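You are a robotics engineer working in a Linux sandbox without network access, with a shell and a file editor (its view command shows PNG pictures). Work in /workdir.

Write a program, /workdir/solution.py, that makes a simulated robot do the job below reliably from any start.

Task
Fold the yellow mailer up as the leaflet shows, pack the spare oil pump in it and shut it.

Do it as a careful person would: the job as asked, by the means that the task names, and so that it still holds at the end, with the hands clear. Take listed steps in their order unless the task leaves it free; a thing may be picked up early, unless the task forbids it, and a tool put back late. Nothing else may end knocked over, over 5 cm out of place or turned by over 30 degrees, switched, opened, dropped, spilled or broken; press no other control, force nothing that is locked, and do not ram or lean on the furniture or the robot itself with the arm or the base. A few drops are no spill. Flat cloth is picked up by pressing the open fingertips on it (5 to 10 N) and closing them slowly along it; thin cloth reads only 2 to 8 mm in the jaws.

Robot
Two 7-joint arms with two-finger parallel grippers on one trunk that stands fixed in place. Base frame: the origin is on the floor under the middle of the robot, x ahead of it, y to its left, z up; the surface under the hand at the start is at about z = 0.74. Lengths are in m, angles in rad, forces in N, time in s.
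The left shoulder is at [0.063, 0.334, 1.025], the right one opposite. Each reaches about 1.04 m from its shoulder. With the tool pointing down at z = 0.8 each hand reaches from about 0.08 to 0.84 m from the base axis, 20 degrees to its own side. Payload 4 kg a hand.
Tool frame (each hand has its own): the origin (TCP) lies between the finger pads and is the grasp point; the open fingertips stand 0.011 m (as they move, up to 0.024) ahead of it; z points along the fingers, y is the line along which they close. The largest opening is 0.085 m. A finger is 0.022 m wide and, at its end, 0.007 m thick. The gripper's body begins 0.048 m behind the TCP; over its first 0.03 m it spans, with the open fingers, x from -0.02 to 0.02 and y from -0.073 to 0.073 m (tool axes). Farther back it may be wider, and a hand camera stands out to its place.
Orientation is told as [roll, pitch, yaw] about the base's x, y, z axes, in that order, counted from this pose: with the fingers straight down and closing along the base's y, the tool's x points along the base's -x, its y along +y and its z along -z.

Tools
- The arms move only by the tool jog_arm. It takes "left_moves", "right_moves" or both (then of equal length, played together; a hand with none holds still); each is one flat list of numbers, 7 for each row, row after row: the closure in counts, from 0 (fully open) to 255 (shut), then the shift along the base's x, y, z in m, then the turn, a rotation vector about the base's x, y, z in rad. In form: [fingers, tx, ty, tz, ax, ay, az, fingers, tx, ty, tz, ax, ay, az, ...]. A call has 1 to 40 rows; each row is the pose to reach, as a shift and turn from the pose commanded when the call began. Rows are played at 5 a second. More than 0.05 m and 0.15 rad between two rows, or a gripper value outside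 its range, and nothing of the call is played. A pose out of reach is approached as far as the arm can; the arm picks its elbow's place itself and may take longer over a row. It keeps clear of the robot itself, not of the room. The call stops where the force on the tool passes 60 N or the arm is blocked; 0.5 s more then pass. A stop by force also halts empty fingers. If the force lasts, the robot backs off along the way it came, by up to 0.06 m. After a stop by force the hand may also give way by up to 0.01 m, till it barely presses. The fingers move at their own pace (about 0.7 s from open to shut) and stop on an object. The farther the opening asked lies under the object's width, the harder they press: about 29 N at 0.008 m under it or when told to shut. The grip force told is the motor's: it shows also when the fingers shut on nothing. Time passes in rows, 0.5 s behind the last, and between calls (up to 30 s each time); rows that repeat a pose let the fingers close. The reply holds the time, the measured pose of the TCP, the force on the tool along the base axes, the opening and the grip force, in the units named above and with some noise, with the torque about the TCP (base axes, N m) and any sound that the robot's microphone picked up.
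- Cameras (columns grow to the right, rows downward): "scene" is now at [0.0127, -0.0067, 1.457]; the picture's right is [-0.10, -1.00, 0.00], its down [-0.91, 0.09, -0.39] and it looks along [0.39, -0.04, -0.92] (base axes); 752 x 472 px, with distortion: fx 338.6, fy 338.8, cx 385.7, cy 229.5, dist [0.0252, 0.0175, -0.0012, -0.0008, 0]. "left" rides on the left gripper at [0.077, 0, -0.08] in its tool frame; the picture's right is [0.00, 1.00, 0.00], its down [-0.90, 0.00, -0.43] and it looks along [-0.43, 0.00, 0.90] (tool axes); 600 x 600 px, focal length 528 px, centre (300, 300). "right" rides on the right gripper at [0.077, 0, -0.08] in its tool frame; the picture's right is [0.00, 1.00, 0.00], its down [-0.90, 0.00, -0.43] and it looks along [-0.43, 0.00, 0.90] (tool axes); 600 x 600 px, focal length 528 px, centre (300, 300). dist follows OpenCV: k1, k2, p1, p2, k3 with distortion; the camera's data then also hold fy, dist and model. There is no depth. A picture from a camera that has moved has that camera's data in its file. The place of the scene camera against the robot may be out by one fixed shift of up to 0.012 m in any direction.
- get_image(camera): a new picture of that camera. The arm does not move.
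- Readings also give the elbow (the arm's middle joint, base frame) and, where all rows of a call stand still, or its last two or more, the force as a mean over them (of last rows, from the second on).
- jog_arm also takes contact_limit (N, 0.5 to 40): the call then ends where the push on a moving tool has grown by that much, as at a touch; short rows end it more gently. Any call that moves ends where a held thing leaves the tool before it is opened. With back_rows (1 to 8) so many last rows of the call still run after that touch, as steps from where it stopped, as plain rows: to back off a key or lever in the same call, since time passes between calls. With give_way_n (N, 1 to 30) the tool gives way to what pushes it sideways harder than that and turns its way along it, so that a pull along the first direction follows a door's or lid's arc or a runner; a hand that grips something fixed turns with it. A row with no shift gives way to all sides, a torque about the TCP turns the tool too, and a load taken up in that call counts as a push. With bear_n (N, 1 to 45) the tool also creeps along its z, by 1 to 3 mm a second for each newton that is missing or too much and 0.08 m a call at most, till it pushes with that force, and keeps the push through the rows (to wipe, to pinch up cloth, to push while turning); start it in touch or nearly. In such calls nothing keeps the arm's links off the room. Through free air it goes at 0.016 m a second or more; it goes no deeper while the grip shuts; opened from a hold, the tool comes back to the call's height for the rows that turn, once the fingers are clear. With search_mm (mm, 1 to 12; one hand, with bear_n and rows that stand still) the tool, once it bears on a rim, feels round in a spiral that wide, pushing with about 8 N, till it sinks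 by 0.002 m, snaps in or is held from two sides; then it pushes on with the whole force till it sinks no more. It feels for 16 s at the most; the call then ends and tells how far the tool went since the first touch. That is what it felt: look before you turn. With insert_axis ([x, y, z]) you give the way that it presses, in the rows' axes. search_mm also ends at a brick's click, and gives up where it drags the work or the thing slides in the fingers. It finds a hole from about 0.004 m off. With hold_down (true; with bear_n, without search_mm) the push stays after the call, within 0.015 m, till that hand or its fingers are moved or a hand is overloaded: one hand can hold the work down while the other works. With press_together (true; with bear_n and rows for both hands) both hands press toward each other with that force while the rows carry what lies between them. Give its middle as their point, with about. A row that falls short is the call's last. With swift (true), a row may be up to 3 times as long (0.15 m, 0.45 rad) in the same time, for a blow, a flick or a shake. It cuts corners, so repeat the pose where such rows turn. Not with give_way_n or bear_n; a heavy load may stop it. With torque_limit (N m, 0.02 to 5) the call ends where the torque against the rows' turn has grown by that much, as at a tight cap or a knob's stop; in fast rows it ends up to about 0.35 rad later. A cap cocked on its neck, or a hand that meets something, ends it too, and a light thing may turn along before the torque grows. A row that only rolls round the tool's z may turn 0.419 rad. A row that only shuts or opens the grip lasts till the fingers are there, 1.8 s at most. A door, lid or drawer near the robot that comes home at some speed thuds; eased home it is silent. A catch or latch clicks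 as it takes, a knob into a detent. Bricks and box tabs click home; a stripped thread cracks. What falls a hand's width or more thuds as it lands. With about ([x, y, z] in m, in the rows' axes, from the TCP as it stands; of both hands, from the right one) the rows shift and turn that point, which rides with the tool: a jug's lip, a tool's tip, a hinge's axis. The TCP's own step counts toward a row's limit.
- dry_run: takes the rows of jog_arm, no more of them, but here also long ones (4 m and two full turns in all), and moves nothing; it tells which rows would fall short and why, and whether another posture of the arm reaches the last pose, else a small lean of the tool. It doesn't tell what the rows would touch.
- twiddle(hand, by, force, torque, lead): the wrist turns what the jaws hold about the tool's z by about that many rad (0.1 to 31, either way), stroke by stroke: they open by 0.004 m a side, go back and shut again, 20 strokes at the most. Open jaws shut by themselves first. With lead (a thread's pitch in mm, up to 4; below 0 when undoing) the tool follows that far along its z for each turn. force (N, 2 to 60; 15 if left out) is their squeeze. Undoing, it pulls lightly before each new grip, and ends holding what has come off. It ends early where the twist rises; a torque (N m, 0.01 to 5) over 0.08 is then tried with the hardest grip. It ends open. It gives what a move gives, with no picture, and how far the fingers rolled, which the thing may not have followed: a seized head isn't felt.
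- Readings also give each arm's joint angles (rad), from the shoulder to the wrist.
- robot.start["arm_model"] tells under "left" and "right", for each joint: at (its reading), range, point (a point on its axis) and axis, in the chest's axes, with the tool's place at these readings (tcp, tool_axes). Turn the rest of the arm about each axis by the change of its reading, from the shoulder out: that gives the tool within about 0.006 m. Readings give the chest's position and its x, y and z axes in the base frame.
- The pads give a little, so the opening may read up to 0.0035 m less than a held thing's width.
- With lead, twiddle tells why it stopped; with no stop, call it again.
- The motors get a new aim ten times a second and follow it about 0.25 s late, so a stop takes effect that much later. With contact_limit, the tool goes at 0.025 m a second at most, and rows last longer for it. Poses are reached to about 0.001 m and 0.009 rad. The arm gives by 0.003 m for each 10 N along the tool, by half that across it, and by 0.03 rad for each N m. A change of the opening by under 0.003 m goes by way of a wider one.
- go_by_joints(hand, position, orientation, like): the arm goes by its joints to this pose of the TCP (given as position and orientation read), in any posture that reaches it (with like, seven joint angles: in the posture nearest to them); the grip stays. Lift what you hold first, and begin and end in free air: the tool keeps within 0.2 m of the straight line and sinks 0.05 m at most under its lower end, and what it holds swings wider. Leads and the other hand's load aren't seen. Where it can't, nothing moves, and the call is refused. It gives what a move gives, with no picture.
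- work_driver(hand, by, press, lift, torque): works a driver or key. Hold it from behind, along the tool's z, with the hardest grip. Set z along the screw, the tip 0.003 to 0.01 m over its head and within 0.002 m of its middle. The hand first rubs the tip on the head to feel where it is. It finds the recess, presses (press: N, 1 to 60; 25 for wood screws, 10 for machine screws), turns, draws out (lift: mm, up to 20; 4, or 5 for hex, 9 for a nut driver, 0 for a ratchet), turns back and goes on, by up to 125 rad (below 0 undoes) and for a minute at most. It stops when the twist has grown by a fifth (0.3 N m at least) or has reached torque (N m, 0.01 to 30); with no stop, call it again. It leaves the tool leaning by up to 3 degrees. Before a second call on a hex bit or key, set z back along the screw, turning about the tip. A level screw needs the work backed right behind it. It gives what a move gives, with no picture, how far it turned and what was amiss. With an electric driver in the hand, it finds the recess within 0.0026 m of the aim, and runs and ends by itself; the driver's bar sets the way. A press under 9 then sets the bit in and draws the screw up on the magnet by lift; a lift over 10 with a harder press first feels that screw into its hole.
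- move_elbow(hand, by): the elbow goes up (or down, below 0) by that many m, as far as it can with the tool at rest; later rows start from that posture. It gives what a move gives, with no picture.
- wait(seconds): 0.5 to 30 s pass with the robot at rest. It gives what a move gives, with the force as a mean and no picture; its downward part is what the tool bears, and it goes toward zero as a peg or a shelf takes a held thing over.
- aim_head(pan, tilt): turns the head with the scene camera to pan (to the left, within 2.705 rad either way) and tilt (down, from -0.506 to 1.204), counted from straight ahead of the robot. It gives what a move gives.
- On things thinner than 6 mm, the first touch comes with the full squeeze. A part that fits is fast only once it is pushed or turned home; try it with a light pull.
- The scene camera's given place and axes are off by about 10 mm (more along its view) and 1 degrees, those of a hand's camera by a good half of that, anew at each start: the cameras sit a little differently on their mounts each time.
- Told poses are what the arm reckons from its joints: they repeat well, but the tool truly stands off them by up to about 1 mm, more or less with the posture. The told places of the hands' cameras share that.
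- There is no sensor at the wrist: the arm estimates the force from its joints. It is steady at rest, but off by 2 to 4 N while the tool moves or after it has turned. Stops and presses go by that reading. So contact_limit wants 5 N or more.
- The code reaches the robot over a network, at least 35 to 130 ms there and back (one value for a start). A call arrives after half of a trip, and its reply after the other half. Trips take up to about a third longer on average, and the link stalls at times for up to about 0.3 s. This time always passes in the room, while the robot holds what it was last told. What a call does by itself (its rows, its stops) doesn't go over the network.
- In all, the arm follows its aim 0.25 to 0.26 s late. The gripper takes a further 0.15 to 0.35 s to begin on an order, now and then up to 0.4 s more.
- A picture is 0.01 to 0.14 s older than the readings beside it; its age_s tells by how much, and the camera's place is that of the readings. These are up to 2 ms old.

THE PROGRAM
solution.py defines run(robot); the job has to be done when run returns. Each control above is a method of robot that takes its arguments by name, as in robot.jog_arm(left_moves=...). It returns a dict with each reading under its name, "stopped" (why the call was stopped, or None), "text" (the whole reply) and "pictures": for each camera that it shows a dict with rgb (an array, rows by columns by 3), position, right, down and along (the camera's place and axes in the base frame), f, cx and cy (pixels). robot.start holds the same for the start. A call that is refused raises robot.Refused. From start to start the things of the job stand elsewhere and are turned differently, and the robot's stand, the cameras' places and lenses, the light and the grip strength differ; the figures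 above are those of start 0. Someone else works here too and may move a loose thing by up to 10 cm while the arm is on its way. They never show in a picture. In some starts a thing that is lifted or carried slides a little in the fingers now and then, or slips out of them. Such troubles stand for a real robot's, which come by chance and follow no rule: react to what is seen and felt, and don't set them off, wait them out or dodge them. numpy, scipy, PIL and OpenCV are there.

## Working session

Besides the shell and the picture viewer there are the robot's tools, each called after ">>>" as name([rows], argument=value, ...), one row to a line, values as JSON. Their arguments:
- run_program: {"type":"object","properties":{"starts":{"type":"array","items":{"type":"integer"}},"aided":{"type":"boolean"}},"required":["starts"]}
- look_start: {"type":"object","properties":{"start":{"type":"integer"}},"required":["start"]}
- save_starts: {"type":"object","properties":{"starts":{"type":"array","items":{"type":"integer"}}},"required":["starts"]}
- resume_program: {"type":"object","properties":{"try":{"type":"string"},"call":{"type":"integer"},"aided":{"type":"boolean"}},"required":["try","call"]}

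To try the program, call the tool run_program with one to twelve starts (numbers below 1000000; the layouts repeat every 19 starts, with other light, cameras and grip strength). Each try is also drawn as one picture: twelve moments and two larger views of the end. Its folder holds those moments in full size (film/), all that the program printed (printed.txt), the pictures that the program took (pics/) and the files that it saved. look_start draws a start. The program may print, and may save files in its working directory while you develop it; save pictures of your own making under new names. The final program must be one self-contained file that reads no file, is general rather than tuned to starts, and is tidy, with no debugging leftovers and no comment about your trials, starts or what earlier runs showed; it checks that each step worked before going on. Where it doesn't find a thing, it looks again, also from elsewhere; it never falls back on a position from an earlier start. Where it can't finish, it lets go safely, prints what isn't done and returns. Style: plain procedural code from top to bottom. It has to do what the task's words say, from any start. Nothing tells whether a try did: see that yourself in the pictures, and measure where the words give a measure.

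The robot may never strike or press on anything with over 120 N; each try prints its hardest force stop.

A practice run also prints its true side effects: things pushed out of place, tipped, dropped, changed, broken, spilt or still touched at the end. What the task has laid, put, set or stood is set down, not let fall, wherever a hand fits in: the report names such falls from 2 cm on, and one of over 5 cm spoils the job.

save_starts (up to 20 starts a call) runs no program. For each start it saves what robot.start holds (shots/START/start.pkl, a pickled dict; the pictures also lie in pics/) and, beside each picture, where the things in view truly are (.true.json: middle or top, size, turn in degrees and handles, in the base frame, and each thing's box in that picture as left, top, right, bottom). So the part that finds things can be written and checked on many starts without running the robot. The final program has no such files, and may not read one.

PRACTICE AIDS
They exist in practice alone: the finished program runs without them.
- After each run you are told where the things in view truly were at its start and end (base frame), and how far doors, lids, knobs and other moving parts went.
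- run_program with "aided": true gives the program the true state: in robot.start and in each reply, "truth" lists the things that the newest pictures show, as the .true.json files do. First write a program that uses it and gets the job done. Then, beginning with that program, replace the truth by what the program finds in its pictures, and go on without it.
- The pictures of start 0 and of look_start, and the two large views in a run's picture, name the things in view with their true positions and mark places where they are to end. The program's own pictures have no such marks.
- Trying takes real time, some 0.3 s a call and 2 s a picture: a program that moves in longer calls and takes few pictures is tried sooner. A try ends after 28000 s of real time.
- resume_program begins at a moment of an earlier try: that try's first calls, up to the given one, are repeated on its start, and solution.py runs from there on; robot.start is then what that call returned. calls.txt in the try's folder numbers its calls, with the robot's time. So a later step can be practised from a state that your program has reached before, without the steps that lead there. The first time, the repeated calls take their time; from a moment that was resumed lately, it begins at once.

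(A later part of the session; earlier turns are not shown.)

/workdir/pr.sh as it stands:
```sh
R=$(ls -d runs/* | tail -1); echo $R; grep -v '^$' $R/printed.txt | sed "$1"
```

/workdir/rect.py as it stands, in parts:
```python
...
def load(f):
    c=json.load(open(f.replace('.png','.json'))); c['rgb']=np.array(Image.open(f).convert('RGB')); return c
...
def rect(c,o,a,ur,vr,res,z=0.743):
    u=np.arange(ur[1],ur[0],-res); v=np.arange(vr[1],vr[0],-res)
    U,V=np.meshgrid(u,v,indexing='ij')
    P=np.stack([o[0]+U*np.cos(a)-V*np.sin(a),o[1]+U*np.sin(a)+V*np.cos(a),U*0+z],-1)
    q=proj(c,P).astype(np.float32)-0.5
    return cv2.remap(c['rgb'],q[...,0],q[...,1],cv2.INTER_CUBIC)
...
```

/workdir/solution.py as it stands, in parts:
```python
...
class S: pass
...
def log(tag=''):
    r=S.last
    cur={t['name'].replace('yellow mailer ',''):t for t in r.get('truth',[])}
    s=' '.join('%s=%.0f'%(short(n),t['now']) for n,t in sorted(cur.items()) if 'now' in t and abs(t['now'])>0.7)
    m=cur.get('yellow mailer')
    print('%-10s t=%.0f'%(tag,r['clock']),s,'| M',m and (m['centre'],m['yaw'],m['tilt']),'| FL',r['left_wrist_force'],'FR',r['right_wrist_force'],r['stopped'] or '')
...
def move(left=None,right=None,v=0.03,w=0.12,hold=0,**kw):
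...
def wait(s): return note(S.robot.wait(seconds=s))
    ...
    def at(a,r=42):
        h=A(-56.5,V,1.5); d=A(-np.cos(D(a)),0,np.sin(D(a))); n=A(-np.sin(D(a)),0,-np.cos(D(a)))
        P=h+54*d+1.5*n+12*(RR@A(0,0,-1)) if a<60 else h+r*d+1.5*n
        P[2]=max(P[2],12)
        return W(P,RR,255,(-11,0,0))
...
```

```bash
cd /workdir; sh pr.sh 's/| M.*| FL/| FL/' 
```

```text
runs/013_start0
R          t=8  | FL [-6.8, 3.4, 30.7] FR [-3.0, 1.4, -0.4] 
[-116.4  -29.9    1.3]
lift       t=11 fw=46 | FL [2.7, 3.7, 28.5] FR [-11.4, -0.5, 1.0] 
[-92.9 -30.   40.7]
rel        t=14 fw=19 | FL [2.5, 3.4, 29.3] FR [-3.4, 1.0, -1.5] 
           t=14 fw=19 | FL [-1.5, 3.1, 26.2] FR [-3.3, 1.9, -2.1] 
to60       t=22 fw=57 | FL [-1.6, 2.9, 26.5] FR [-7.2, -0.5, -3.1] 
rel        t=23 fw=26 | FL [-1.3, 2.6, 26.5] FR [-2.0, 0.3, 0.2] 
wait       t=27 fw=26 | FL [-1.5, 2.9, 26.4] FR [-2.2, -0.5, -0.2] 
to90       t=30 fw=87 | FL [-1.1, 2.9, 26.3] FR [-5.7, -0.9, -2.8] 
rel        t=33 fw=42 | FL [-1.2, 3.3, 26.0] FR [-2.0, -0.2, -0.8] 
wait       t=36 fw=42 | FL [-1.1, 3.2, 26.0] FR [-3.0, 0.1, -1.2] 
to90       t=40 fw=87 | FL [-0.8, 2.8, 25.7] FR [-7.4, 1.5, -3.4] 
rel        t=42 fw=44 | FL [-1.1, 2.8, 25.7] FR [-2.7, -0.1, -0.2] 
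wait       t=46 fw=44 | FL [-1.2, 3.0, 25.9] FR [-2.6, -0.8, -0.3] 
to110      t=50 fw=107 | FL [-1.4, 2.7, 25.6] FR [-5.6, -2.0, -0.4] 
rel        t=53 fw=53 | FL [-1.4, 2.4, 26.2] FR [-2.2, -0.9, -0.7] 
wait       t=56 fw=53 | FL [-1.5, 2.4, 26.2] FR [-1.1, -1.5, -1.0] 
to130      t=62 fw=127 | FL [-1.5, 2.2, 26.3] FR [-5.6, 0.5, -0.2] 
rel        t=64 fw=64 | FL [-1.2, 2.1, 26.2] FR [-1.9, 1.9, -0.7] 
wait       t=68 fw=64 | FL [-1.2, 2.1, 26.2] FR [-2.9, 0.7, -1.6] 
to150      t=74 fw=141 lfe=-11 rfe=-11 | FL [-1.3, 1.7, 25.5] FR [-10.1, -2.1, 5.7] 
rel        t=78 fw=74 lfe=-2 rfe=-2 | FL [-2.1, 1.7, 26.1] FR [-0.8, 0.6, -1.8] 
wait       t=81 fw=74 lfe=-2 rfe=-2 | FL [-2.1, 1.8, 26.2] FR [-1.2, 0.8, -1.0] 
to150      t=87 fw=142 lfe=-13 rfe=-13 | FL [-2.1, 1.8, 26.2] FR [-8.7, -1.9, 5.9] 
rel        t=90 fw=78 lfe=-3 rfe=-3 | FL [-2.0, 1.6, 26.8] FR [-0.8, 1.8, -1.3] 
wait       t=94 fw=78 lfe=-3 rfe=-3 | FL [-2.0, 1.6, 26.6] FR [-1.1, 1.0, -0.7] 
to165      t=101 fw=148 lfe=-30 rfe=-30 | FL [-0.9, 1.4, 26.1] FR [-14.3, -7.1, 18.2] 
rel        t=104 fw=83 lfe=-16 rfe=-16 | FL [-1.6, 1.2, 26.5] FR [-1.9, -0.2, -1.4] 
wait       t=108 fw=83 lfe=-16 rfe=-16 | FL [-1.6, 1.1, 26.6] FR [-3.1, 0.0, -1.9] 
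to165      t=114 fw=150 lfe=-39 rfe=-39 | FL [-0.2, 1.8, 26.1] FR [-15.8, -6.4, 16.1] 
held       t=145 fw=154 lfe=-56 rfe=-56 | FL [0.4, 2.7, 25.5] FR [-11.9, -4.2, 14.2] 
rel        t=149 fw=92 lfe=-31 rfe=-31 | FL [0.0, 2.6, 26.0] FR [-1.4, -0.4, -1.2] 
wait       t=152 fw=92 lfe=-31 rfe=-31 | FL [-0.1, 2.5, 26.2] FR [-2.2, 0.3, -0.9] 
wait       t=183 fw=92 lfe=-31 rfe=-31 | FL [0.3, 2.3, 26.2] FR [-2.1, 0.8, -1.6] 
```

```bash
cd /workdir
python3 - <<'EOF'
import pickle,json
from rect import *
ims=[]
for i in range(19):
    c=pickle.load(open(f'shots/{i}/start.pkl','rb'))['pictures']['scene']
    ur=(0.1,1.15);vr=(-0.75,0.95)
    im=rect(c,(0,0),0,ur,vr,0.0045,0.74)
    im=np.ascontiguousarray(im)
    for x in (0.3,0.5,0.7,0.9): cv2.line(im,(0,int((ur[1]-x)/0.0045)),(500,int((ur[1]-x)/0.0045)),(255,0,0),1)
    for y in (-0.3,0,0.3): cv2.line(im,(int((vr[1]-y)/0.0045),0),(int((vr[1]-y)/0.0045),500),(255,0,0),1)
    cv2.putText(im,str(i),(5,20),0,0.7,(0,255,0),2)
    ims.append(im)
    for cam in ('scene','left','right'):
        for t in json.load(open(f'shots/{i}/pics/000_{cam}.true.json'))['things']:
            if 'leaflet' in t['name']: print(i,t['centre'],t['yaw'])
ims.append(ims[0]*0)
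Image.fromarray(np.vstack([np.hstack(ims[k:k+4]) for k in range(0,20,4)])).save('v/a.png')
EOF
```

```text
(no output)
```

View /workdir/v/a.png

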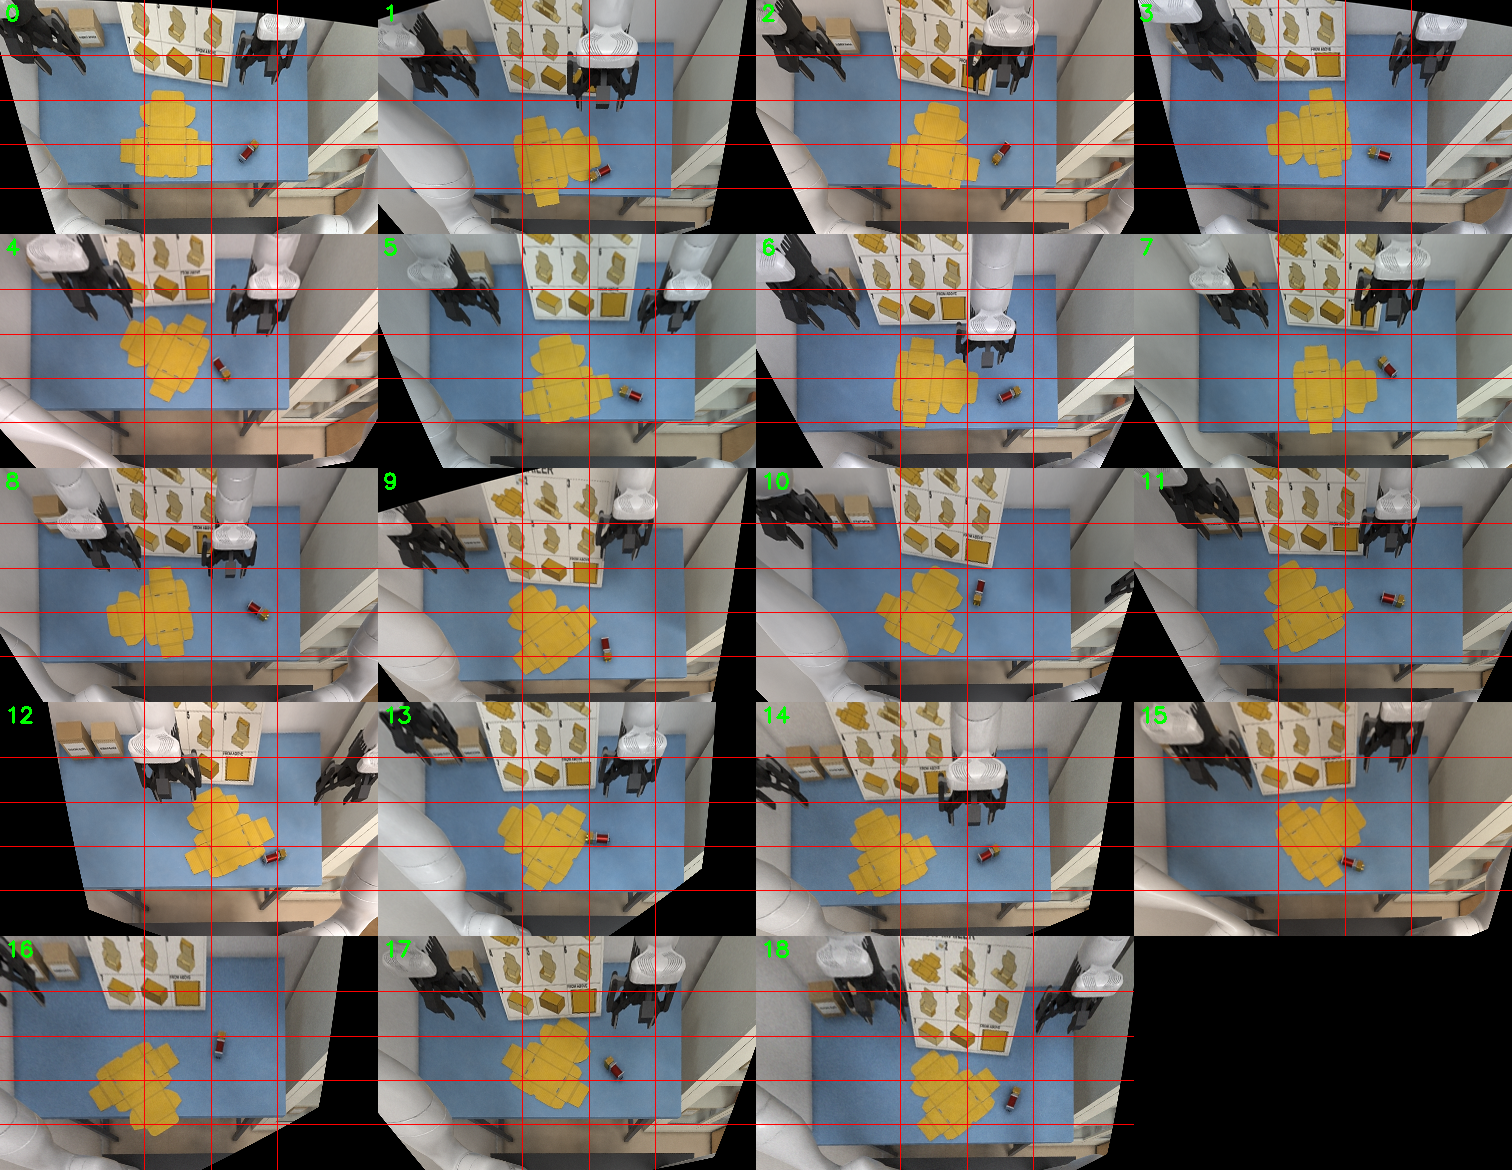

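```bash
cd /workdir; python3 - <<'EOF'
s=open('solution.py').read()
i=s.index("    lo=20\n")
s=s[:i]+'''    lo=20
    for top,T in ((115,0),(115,10),(115,30),(115,90),(137,0),(137,10),(137,30),(137,90)):
        move(right=[at(a) for a in np.arange(lo,top+1,(top-lo)/12)],v=0.01)
        while T>0: wait(min(T,30)); T-=30
        log('to%d'%top)
        lo=45
        move(right=[at(a) for a in np.arange(top,lo-1,-10)],v=0.01); wait(2); log('rel')
    wait(30);log('wait');wait(30);wait(30);wait(30);log('wait')
    print('\\n'*3000)
'''
open('solution.py','w').write(s)
EOF
```

```text
(no output)
```

>>> run_program(starts=[0], aided=true)

```text
start 0: the program ran to its end; ended at 473 s after 48 calls; force stops 0; side effects: spares mailer is still touched; picture: runs/014_start0/film.png
truly, at the start (base frame, m): yellow mailer middle [0.459, 0.181, 0.741], turned -92.0 degrees; spare oil pump middle [0.448, -0.183, 0.757], turned 137.0 degrees; yellow mailer inside top [0.463, 0.181, 0.743], turned -92.0 degrees; yellow mailer left inner wall middle [0.466, 0.358, 0.741], turned to 0.0 degrees (shut 90.0, open 0.0); yellow mailer left wall top middle [0.465, 0.328, 0.741], turned to 0.0 degrees (shut 90.0, open 0.0); yellow mailer left outer wall middle [0.464, 0.297, 0.741], turned to -0.0 degrees (shut 90.0, open 0.0); yellow mailer right inner wall middle [0.451, 0.004, 0.741], turned to 0.0 degrees (shut 90.0, open 0.0); yellow mailer left back ear middle [0.546, 0.287, 0.741], turned to 0.0 degrees (shut 90.0, open 0.0); yellow mailer right wall top middle [0.452, 0.035, 0.741], turned to 0.0 degrees (shut 90.0, open 0.0); yellow mailer left front ear middle [0.381, 0.295, 0.741], turned to -0.0 degrees (shut 90.0, open 0.0); yellow mailer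 left lid wing middle [0.63, 0.271, 0.741], turned to 0.0 degrees (shut 90.0, open 0.0); yellow mailer right back ear middle [0.537, 0.068, 0.741], turned to 0.0 degrees (shut 90.0, open 0.0); yellow mailer right outer wall middle [0.454, 0.065, 0.741], turned to -0.0 degrees (shut 90.0, open 0.0); yellow mailer back wall middle [0.543, 0.178, 0.741], turned to -0.0 degrees (shut 90.0, open 0.0); yellow mailer right lid wing middle [0.622, 0.077, 0.741], turned to 0.0 degrees (shut 90.0, open 0.0); yellow mailer front wall middle [0.375, 0.185, 0.741], turned to 0.0 degrees (shut 90.0, open 0.0)
truly, at the end (base frame, m): yellow mailer middle [0.46, 0.18, 0.741], turned -92.0 degrees; spare oil pump middle [0.448, -0.183, 0.757], turned 137.0 degrees; yellow mailer inside top [0.464, 0.18, 0.743], turned -92.0 degrees; yellow mailer front wall middle [0.399, 0.182, 0.768], turned to 80.3 degrees (shut 90.0, open 0.0); yellow mailer back wall middle [0.544, 0.177, 0.741], turned to 0.0 degrees (shut 90.0, open 0.0); yellow mailer right front ear middle [0.395, 0.072, 0.767], turned to -1.2 degrees (shut 90.0, open 0.0); yellow mailer right outer wall middle [0.456, 0.064, 0.742], turned to 0.1 degrees (shut 90.0, open 0.0); yellow mailer lid middle [0.626, 0.174, 0.742], turned to -0.0 degrees (shut 90.0, open 0.0); yellow mailer left outer wall middle [0.464, 0.296, 0.742], turned to 0.0 degrees (shut 90.0, open 0.0); yellow mailer left back ear middle [0.546, 0.287, 0.742], turned to 0.0 degrees (shut 90.0, open 0.0); yellow mailer left front ear middle [0.402, 0.292, 0.767], turned to -1.2 degrees (shut 90.0, open 0.0); yellow mailer right lid wing middle [0.624, 0.077, 0.741], turned to 0.0 degrees (shut 90.0, open 0.0); yellow mailer left wall top middle [0.465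, 0.327, 0.742], turned to -0.0 degrees (shut 90.0, open 0.0); yellow mailer left lid wing middle [0.631, 0.271, 0.742], turned to -0.0 degrees (shut 90.0, open 0.0); yellow mailer left inner wall middle [0.466, 0.357, 0.742], turned to -0.0 degrees (shut 90.0, open 0.0); yellow mailer tuck flap middle [0.705, 0.171, 0.742], turned to 0.0 degrees (shut 90.0, open 0.0)
truly, parts that move: yellow mailer left inner wall turns from 90 (shut) to 0 (open) degrees: 0 at the start, 0 to 0 on the way, -0 at the end; yellow mailer left wall top turns from 90 (shut) to 0 (open) degrees: 0 at the start, 0 to 0 on the way, -0 at the end; yellow mailer left outer wall turns from 90 (shut) to 0 (open) degrees: -0 at the start, -0 to -0 on the way, 0 at the end; yellow mailer right inner wall turns from 90 (shut) to 0 (open) degrees: 0 at the start, 0 to 0 on the way, -0 at the end; yellow mailer left back ear turns from 90 (shut) to 0 (open) degrees: 0 at the start, 0 to 0 on the way, 0 at the end; yellow mailer right wall top turns from 90 (shut) to 0 (open) degrees: 0 at the start, 0 to 0 on the way, -0 at the end; yellow mailer left front ear turns from 90 (shut) to 0 (open) degrees: -0 at the start, -1.6 to -0 on the way, -1.2 at the end; yellow mailer left lid wing turns from 90 (shut) to 0 (open) degrees: 0 at the start, 0 to 0 on the way, -0 at the end
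```

```bash
cd /workdir; sh pr.sh 's/| M.*| FL.*FR/| FR/'
```

```text
runs/014_start0
R          t=8  | FR [-2.8, 3.0, 0.1] 
[-116.9  -29.4    1.3]
lift       t=11 fw=46 | FR [-12.3, -0.1, 1.6] 
[-92.5 -30.1  40.9]
rel        t=13 fw=19 | FR [-3.7, 0.3, -2.0] 
           t=14 fw=19 | FR [-3.9, 1.2, -2.0] 
to115      t=22 fw=113 | FR [-6.1, -1.4, 0.8] 
rel        t=27 fw=56 | FR [-2.7, -0.3, -0.4] 
to115      t=41 fw=114 | FR [-6.3, -0.3, -0.3] 
rel        t=46 fw=67 | FR [-2.9, -0.3, 0.0] 
to115      t=79 fw=115 | FR [-4.9, -0.4, -0.5] 
rel        t=84 fw=68 | FR [-3.0, 0.0, -0.9] 
to115      t=179 fw=114 | FR [-5.5, 0.9, -0.1] 
rel        t=184 fw=68 | FR [-1.0, 0.6, -0.2] 
to137      t=187 fw=134 | FR [-6.3, -0.4, 2.1] 
rel        t=192 fw=72 | FR [-2.8, -0.5, -1.7] 
to137      t=206 fw=135 lfe=-1 rfe=-1 | FR [-6.1, 1.9, 2.4] 
rel        t=211 fw=80 lfe=-1 rfe=-1 | FR [-0.6, 0.0, -0.6] 
to137      t=245 fw=135 lfe=-2 rfe=-2 | FR [-7.0, 0.5, 0.6] 
rel        t=250 fw=80 lfe=-1 rfe=-1 | FR [-3.2, -0.1, -0.9] 
to137      t=346 fw=135 lfe=-1 rfe=-1 | FR [-5.4, -0.5, -0.1] 
rel        t=351 fw=80 lfe=-1 rfe=-1 | FR [-3.1, 2.0, -2.3] 
wait       t=381 fw=80 lfe=-1 rfe=-1 | FR [-1.9, -0.9, 0.0] 
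wait       t=473 fw=80 lfe=-1 rfe=-1 | FR [-2.1, 0.5, -0.3] 
```

```bash
cd /workdir
cat > model.py <<'EOF'
import numpy as np
from scipy.spatial.transform import Rotation as Rot
D=np.radians
def rv(v): return Rot.from_rotvec(v).as_matrix()
def A(*x): return np.array(x,float)
EAR=[(59,85),(59,135),(62,138.3),(93,138.3),(107,112),(109,85)]
WING=[(114.5,77),(116,85),(120,93),(127,101.5),(138,110),(150,117.5),(162,123.5),(199,123.5),(215,77)]
def sym(h): return h+[(u,-v) for u,v in h[::-1]]
PAN={'base':(None,(0,0),(1,0),sym([(-56.5,88.5),(56.5,88.5)])),
 'fw':('base',(-56.5,0),(0,1),sym([(-56.5,85.5),(-111.3,85.5)])),
 'bw':('base',(56.5,0),(0,-1),sym([(56.5,85.5),(111.5,85.5)])),
 'lid':('bw',(111.5,0),(0,-1),sym([(111.5,77),(221,77)])),
 'tf':('lid',(220.5,0),(0,-1),sym([(220.5,72.5),(250.5,72.5),(264.6,66.6),(270.5,52.5)]))}
for n,s in (('l',1),('r',-1)):
    m=lambda P,k=1:[(k*u,s*v) for u,v in P]
    PAN[n+'fe']=('fw',(0,s*85),(s,0),m(EAR,-1)); PAN[n+'be']=('bw',(0,s*85),(s,0),m(EAR))
    PAN[n+'lw']=('lid',(0,s*77),(s,0),m(WING))
    PAN[n+'ow']=('base',(0,s*88.5),(s,0),m([(-58,88.5),(58,88.5),(58,144),(-58,144)]))
    PAN[n+'wt']=(n+'ow',(0,s*143.7),(s,0),m([(-55,143.7),(55,143.7),(55,150),(-55,150)]))
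    PAN[n+'iw']=(n+'wt',(0,s*150),(s,0),m([(-55,150),(55,150),(51,204),(-51,204)]))
def frames(ang):
    F={}
    for n,(par,p,ax,_) in PAN.items():
        if par is None: F[n]=(np.eye(3),A(0,0,1.5)); continue
        R=rv(D(ang.get(n,0))*A(*ax,0)); p=A(*p,0); Rp,tp=F[par]
        F[n]=(Rp@R,tp+Rp@(p-R@p))
    return F
def polydist(q,P):
    P=np.array(P,float); E=np.roll(P,-1,0)-P
    d=q[:,None]-P[None]; t=np.clip((d*E).sum(-1)/(E*E).sum(-1),0,1)
    dist=np.linalg.norm(d-t[...,None]*E,axis=-1).min(1)
    cr=E[None,:,0]*d[...,1]-E[None,:,1]*d[...,0]
    return np.where((cr>0).all(1)|(cr<0).all(1),0,dist)
def box(x,y,h,st=4):
    g=[np.linspace(a,b,max(2,int(abs(b-a)/st)+1)) for a,b in (x,y,h)]
    P=np.stack(np.meshgrid(*g,indexing='ij'),-1); m=np.ones(P.shape[:3],bool); m[1:-1,1:-1,1:-1]=False
    return P[m]
def link(p,q,r,xw):
    p=A(*p);q=A(*q);L=np.linalg.norm(q-p);e=(q-p)/L;n=A(-e[1],e[0]);B=box((-xw,xw),(-r,r),(-r*.8,L+r*.8))
    return np.c_[B[:,0],p+B[:,1:2]*n+B[:,2:3]*e]
def cyl(r,h0,h1):
    a,h=np.meshgrid(np.linspace(0,6.283,40),np.arange(h0,h1,6)); return np.c_[r*np.cos(a.ravel()),r*np.sin(a.ravel()),h.ravel()]
def reach_mm(gap): return np.sqrt(57.5**2-(gap/2-5.5)**2)-33.2
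def hand(gap):
    t=-reach_mm(gap); y=gap/2; f=gap/85; parts={}
    for s,n in ((1,'+'),(-1,'-')):
        k=A(1,s,1)
        parts['pad'+n]=box((-11,11),(y,y+6.5),(t,t+37),3)*k
        parts['back'+n]=box((-7.5,7.5),(y+6.5,y+12.5),(t+6,t+39),3)*k
        parts['link'+n]=np.r_[link((y+7,t+43),(y+23,t+48),5.5,13.5),link((y+23,t+48),(55+8*f,61+24*f),5,17),link((y+7,t+55),(13,76),6,19),link((55+8*f,61+24*f),(30,82),6,10)]*k
    parts['palm']=np.r_[box((-15,15),(-20,20),(48,60)),box((-15,15),(-40,40),(65,95))]
    parts['wrist']=np.r_[cyl(38,95,290),cyl(48,290,350)]
    parts['conn']=box((-54,-30),(-15,15),(80,118),5)
    parts['cam']=np.r_[box((62,92),(-15,15),(80,110),5),box((38,62),(-5,5),(102,120),5)]
    parts['vis']=box((38,80),(-45,45),(135,160),6)
    return {n:P*A(1,1,-1) for n,P in parts.items()}
R0=np.diag([-1.,1,-1])
def turn(a,b,yaw): return rv([0,D(a),0])@rv([-D(b),0,0])@rv([0,0,D(yaw)])@R0
def placed(tip,ab,gap=0,off=(0,0,0)):
    R=turn(*ab); p=A(*tip)-R@(A(0,0,reach_mm(gap))+A(*off))
    return {n:P@R.T+p for n,P in hand(gap).items()}
def clear(H,ang,lim=12,skip=()):
    out=[];F=frames(ang)
    for hn,P in H.items():
        if P[:,2].min()<lim+3 and not hn.startswith(('pad','back')): out.append((P[:,2].min()-3,hn,'table'))
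        for n,(R,t) in F.items():
            q=(P-t)@R; m=np.abs(q[:,2])<lim+2
            if not m.any() or (n,hn[:-1]) in skip or (n=='base' and hn[:-1] in('pad','back')): continue
            d=np.hypot(polydist(q[m,:2],PAN[n][3]),q[m,2]).min()-1.5
            if d<lim: out.append((d,hn,n))
    return ' '.join('%s/%s:%.0f'%(a,b,d) for d,a,b in sorted(out))
def handhand(H1,H2):
    from scipy.spatial import cKDTree
    T=cKDTree(np.vstack(list(H2.values())))
    return min((round(T.query(P)[0].min()),n) for n,P in H1.items())
EOF
python3 - <<'EOF'
from model import *
for tip,ab in [((-15,-60,8),(-25,-45,0)),((-25,-60,8),(-35,-40,0)),((-25,-65,8),(-35,-40,-30)),((-25,-65,8),(-35,-40,-310)),((-25,-65,8),(-45,-30,0)),((-25,-65,8),(-40,-35,-270)),((-25,-65,8),(-50,-20,0)),((-25,-65,8),(-40,-40,-180)),((-25,-65,8),(-40,-40,-150))]:
    print(tip,ab,clear(placed(tip,ab),dict(bw=138,lid=12,tf=40)),'|',clear(placed(tip,ab),dict(bw=138,lid=0,tf=0)))
EOF
```

```text
(-15, -60, 8) (-25, -45, 0) palm/rlw:-1 link+/rlw:-1 link-/rlw:-1 link+/lid:-1 link+/tf:5 back-/row:8 link-/row:9 link-/table:9 link-/rwt:11 | link+/lid:-1 palm/rlw:-1 link+/rlw:-1 link-/rlw:2 back-/row:8 link+/tf:9 link-/row:9 link-/table:9 link-/rwt:11 wrist/rlw:12
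(-25, -60, 8) (-35, -40, 0) link+/tf:-1 link+/rlw:-1 link+/lid:-1 palm/rlw:-1 link-/rlw:-0 palm/lid:8 back-/row:9 link-/row:9 link-/table:9 cam/table:10 | conn/rlw:-1 link+/lid:8 link+/tf:8 back-/row:9 link-/row:9 link-/table:9 link+/rlw:9 cam/table:10 wrist/rlw:12 palm/rlw:12
(-25, -65, 8) (-35, -40, -30) link+/rlw:-1 palm/rlw:-1 link+/lid:-1 back-/row:6 link+/tf:7 link-/rfe:8 link-/table:8 link-/row:8 link-/rlw:10 palm/lid:11 | palm/rlw:-1 link+/rlw:-1 link+/lid:-1 link+/tf:4 back-/row:6 link-/rfe:8 link-/table:8 link-/row:8 conn/rlw:8
(-25, -65, 8) (-35, -40, -310) cam/table:-2 link-/rlw:-1 palm/rlw:-1 link+/rlw:3 pad-/row:7 back-/row:9 pad+/row:9 conn/rlw:11 | cam/table:-2 link-/rlw:-1 conn/rlw:-1 palm/rlw:5 pad-/row:7 back-/row:9 pad+/row:9
(-25, -65, 8) (-45, -30, 0) cam/table:-2 link+/tf:-1 palm/tf:3 link+/lid:3 link+/rlw:5 palm/lid:5 back-/row:6 link-/rlw:7 conn/rlw:7 palm/rlw:7 link-/row:10 link-/table:10 pad-/row:10 link-/rfe:11 | cam/table:-2 conn/rlw:4 back-/row:6 link-/row:10 link-/table:10 pad-/row:10 link-/rfe:11
(-25, -65, 8) (-40, -35, -270) palm/rlw:-1 link-/rlw:-1 link-/lid:1 conn/tf:7 pad+/row:8 back+/row:8 link+/rfe:8 link+/table:8 link+/row:8 pad-/row:10 | link-/rlw:-1 palm/rlw:-1 link-/lid:7 pad+/row:8 back+/row:8 link+/rfe:8 link+/table:8 link+/row:8 pad-/row:10
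(-25, -65, 8) (-50, -20, 0) cam/table:-6 link+/tf:-1 palm/tf:-1 wrist/tf:2 back-/row:8 conn/lid:10 link+/lid:10 link+/rlw:11 link-/rfe:12 link-/table:12 link-/row:12 | cam/table:-6 back-/row:8 conn/lid:9 conn/rlw:12 link-/rfe:12 link-/table:12 link-/row:12
(-25, -65, 8) (-40, -40, -180) link-/tf:-1 link-/rlw:-1 link-/lid:-1 palm/rlw:1 back+/row:5 link+/rlw:6 link+/row:7 link+/table:7 pad+/row:8 link+/rwt:11 link+/riw:12 link+/rfe:12 | back+/row:5 link+/row:7 link+/table:7 pad+/row:8 link+/rwt:11 link+/riw:12 link+/rfe:12
(-25, -65, 8) (-40, -40, -150) link+/rlw:1 palm/rlw:4 link-/rlw:5 back+/row:6 pad+/row:6 link-/tf:8 pad-/row:10 | back+/row:6 pad+/row:6 pad-/row:10 link+/rlw:12
```

```bash
cd /workdir && ls && cat base.py
```

```text
base.py
model.py
mont.py
pics
pr.sh
rect.py
runs
shots
sil.py
solution.py
start0
v
import numpy as np, cv2, time
from scipy.spatial.transform import Rotation as Rot
R0=np.diag([-1.,1,-1])
D=np.radians
HANDS=('left','right')
def rv(v): return Rot.from_rotvec(v).as_matrix()
def rpy2R(o): return Rot.from_euler('xyz',o).as_matrix()@R0
def R2rpy(R): return Rot.from_matrix(R@R0.T).as_euler('xyz')
def A(*x): return np.array(x,float)
def Rx(d): return rv([D(d),0,0])
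def Ry(d): return rv([0,D(d),0])
def Rz(d): return rv([0,0,D(d)])
class S: pass
def init(robot):
    S.robot=robot; S.last=robot.start; S.T={}
    S.p={h:np.array(robot.start[h+'_position']) for h in HANDS}
    S.R={h:rpy2R(robot.start[h+'_orientation']) for h in HANDS}
    S.g={h:int(round(np.clip(255*(1-robot.start[h+'_finger_gap']/0.085),0,255))) for h in HANDS}
    note(robot.start)
def note(r):
    S.last={**S.last,**r}
    for t in r.get('truth',[]): S.T[t['name'].replace('yellow mailer ','')]=t
    return r
def short(n): return ''.join(w[0] for w in n.split()) if n!='lid' else 'lid'
def log(tag=''):
    r=S.last
    cur={t['name'].replace('yellow mailer ',''):t for t in r.get('truth',[])}
    s=' '.join('%s=%.0f'%(short(n),t['now']) for n,t in sorted(cur.items()) if 'now' in t and abs(t['now'])>0.7)
    m=cur.get('yellow mailer')
    print('%-10s t=%.0f'%(tag,r['clock']),s,'| M',m and (m['centre'],m['yaw'],m['tilt']),'| FL',r['left_wrist_force'],'FR',r['right_wrist_force'],r['stopped'] or '')
def truth_frame():
    T=S.T
    c=np.mean([T[n]['pivot'] for n in('left outer wall','right outer wall','front wall','back wall')],0)
    d=np.array(T['left inner wall']['handles'][0])-np.array(T['right inner wall']['handles'][0])
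    S.o=A(c[0],c[1],0.74); S.Q=rv([0,0,np.arctan2(-d[0],d[1])])
def reach(g):
    gap=0.085*(1-g/255)
    return 0.024-0.013*((gap/0.085)**2*1.2-0.2*gap/0.085)
def W(tip,R,g=255,off=(0,0,0)):
    "pose in base frame from fingertip point (mm, mailer frame), turn R (mailer frame, from straight down)"
    Rw=S.Q@R@R0
    p=S.o+S.Q@(np.array(tip,float)/1000)-Rw@(A(0,0,reach(g))+np.array(off)/1000)
    return (p,Rw,g)
def cur(h): return (S.p[h],S.R[h],S.g[h])
def move(left=None,right=None,v=0.03,w=0.12,hold=0,**kw):
    ways={h:x for h,x in zip(HANDS,(left,right)) if x is not None}
    ways={h:(x if isinstance(x,list) else [x]) for h,x in ways.items()}
    K=max(len(x) for x in ways.values())
    rows={h:[] for h in ways}; at={h:cur(h) for h in ways}
    for k in range(K):
        to={h:x[min(k,len(x)-1)] for h,x in ways.items()}
        dw={h:Rot.from_matrix(to[h][1]@at[h][1].T).as_rotvec() for h in ways}
        n=int(max(max(1,np.ceil(np.linalg.norm(to[h][0]-at[h][0])/v),np.ceil(np.linalg.norm(dw[h])/w)) for h in ways))
        for h in ways:
            for i in range(1,n+1):
                f=i/n; rows[h].append((at[h][0]+f*(to[h][0]-at[h][0]),rv(f*dw[h])@at[h][1],at[h][2]+f*(to[h][2]-at[h][2])))
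        at=to
    for h in ways: rows[h]+=[rows[h][-1]]*hold
    N=len(next(iter(rows.values())))
    i=0
    while i<N:
        j=min(i+40,N)
        for h in ways:
            for k in range(i,j):
                if Rot.from_matrix(rows[h][k][1]@S.R[h].T).magnitude()>2.9: j=k;break
        a={h+'_moves':[float(x) for p,R,g in rows[h][i:j] for x in (round(g),*(p-S.p[h]),*Rot.from_matrix(R@S.R[h].T).as_rotvec())] for h in ways}
        r=note(S.robot.jog_arm(**a,**kw))
        for h in ways: S.p[h],S.R[h],S.g[h]=rows[h][j-1]
        extra=[l for l in r['text'].split('\n') if not any(l.startswith(k) for k in r if k not in('stopped','text'))]
        if extra: print('   TEXT',extra)
        if r['stopped']:
            for h in ways: S.p[h]=np.array(r[h+'_position']);S.R[h]=rpy2R(r[h+'_orientation'])
            return r
        i=j
    return r
def tipM(h):
    r=S.last; R=rpy2R(r[h+'_orientation']); g=255*(1-r[h+'_finger_gap']/0.085)
    return np.round(1000*S.Q.T@(np.array(r[h+'_position'])+R@A(0,0,reach(g))-S.o),1)
def pic(c): return note(S.robot.get_image(camera=c))
def wait(s): return note(S.robot.wait(seconds=s))
def gapof(g): return np.interp(g,[0,50,100,150,200,230,240,255],[85.2,68.4,52.3,35.3,18.5,8.4,5.5,0])
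def gfor(gap): return float(np.interp(-gap,-A(85.2,68.4,52.3,35.3,18.5,8.4,5.5,0),[0,50,100,150,200,230,240,255]))
def ptM(h,off=(0,0,0)):
    r=S.last; R=rpy2R(r[h+'_orientation']); g=255*(1-r[h+'_finger_gap']/0.085)
    return np.round(1000*S.Q.T@(np.array(r[h+'_position'])+R@(A(0,0,reach(g))+np.array(off)/1000)-S.o),1)
```

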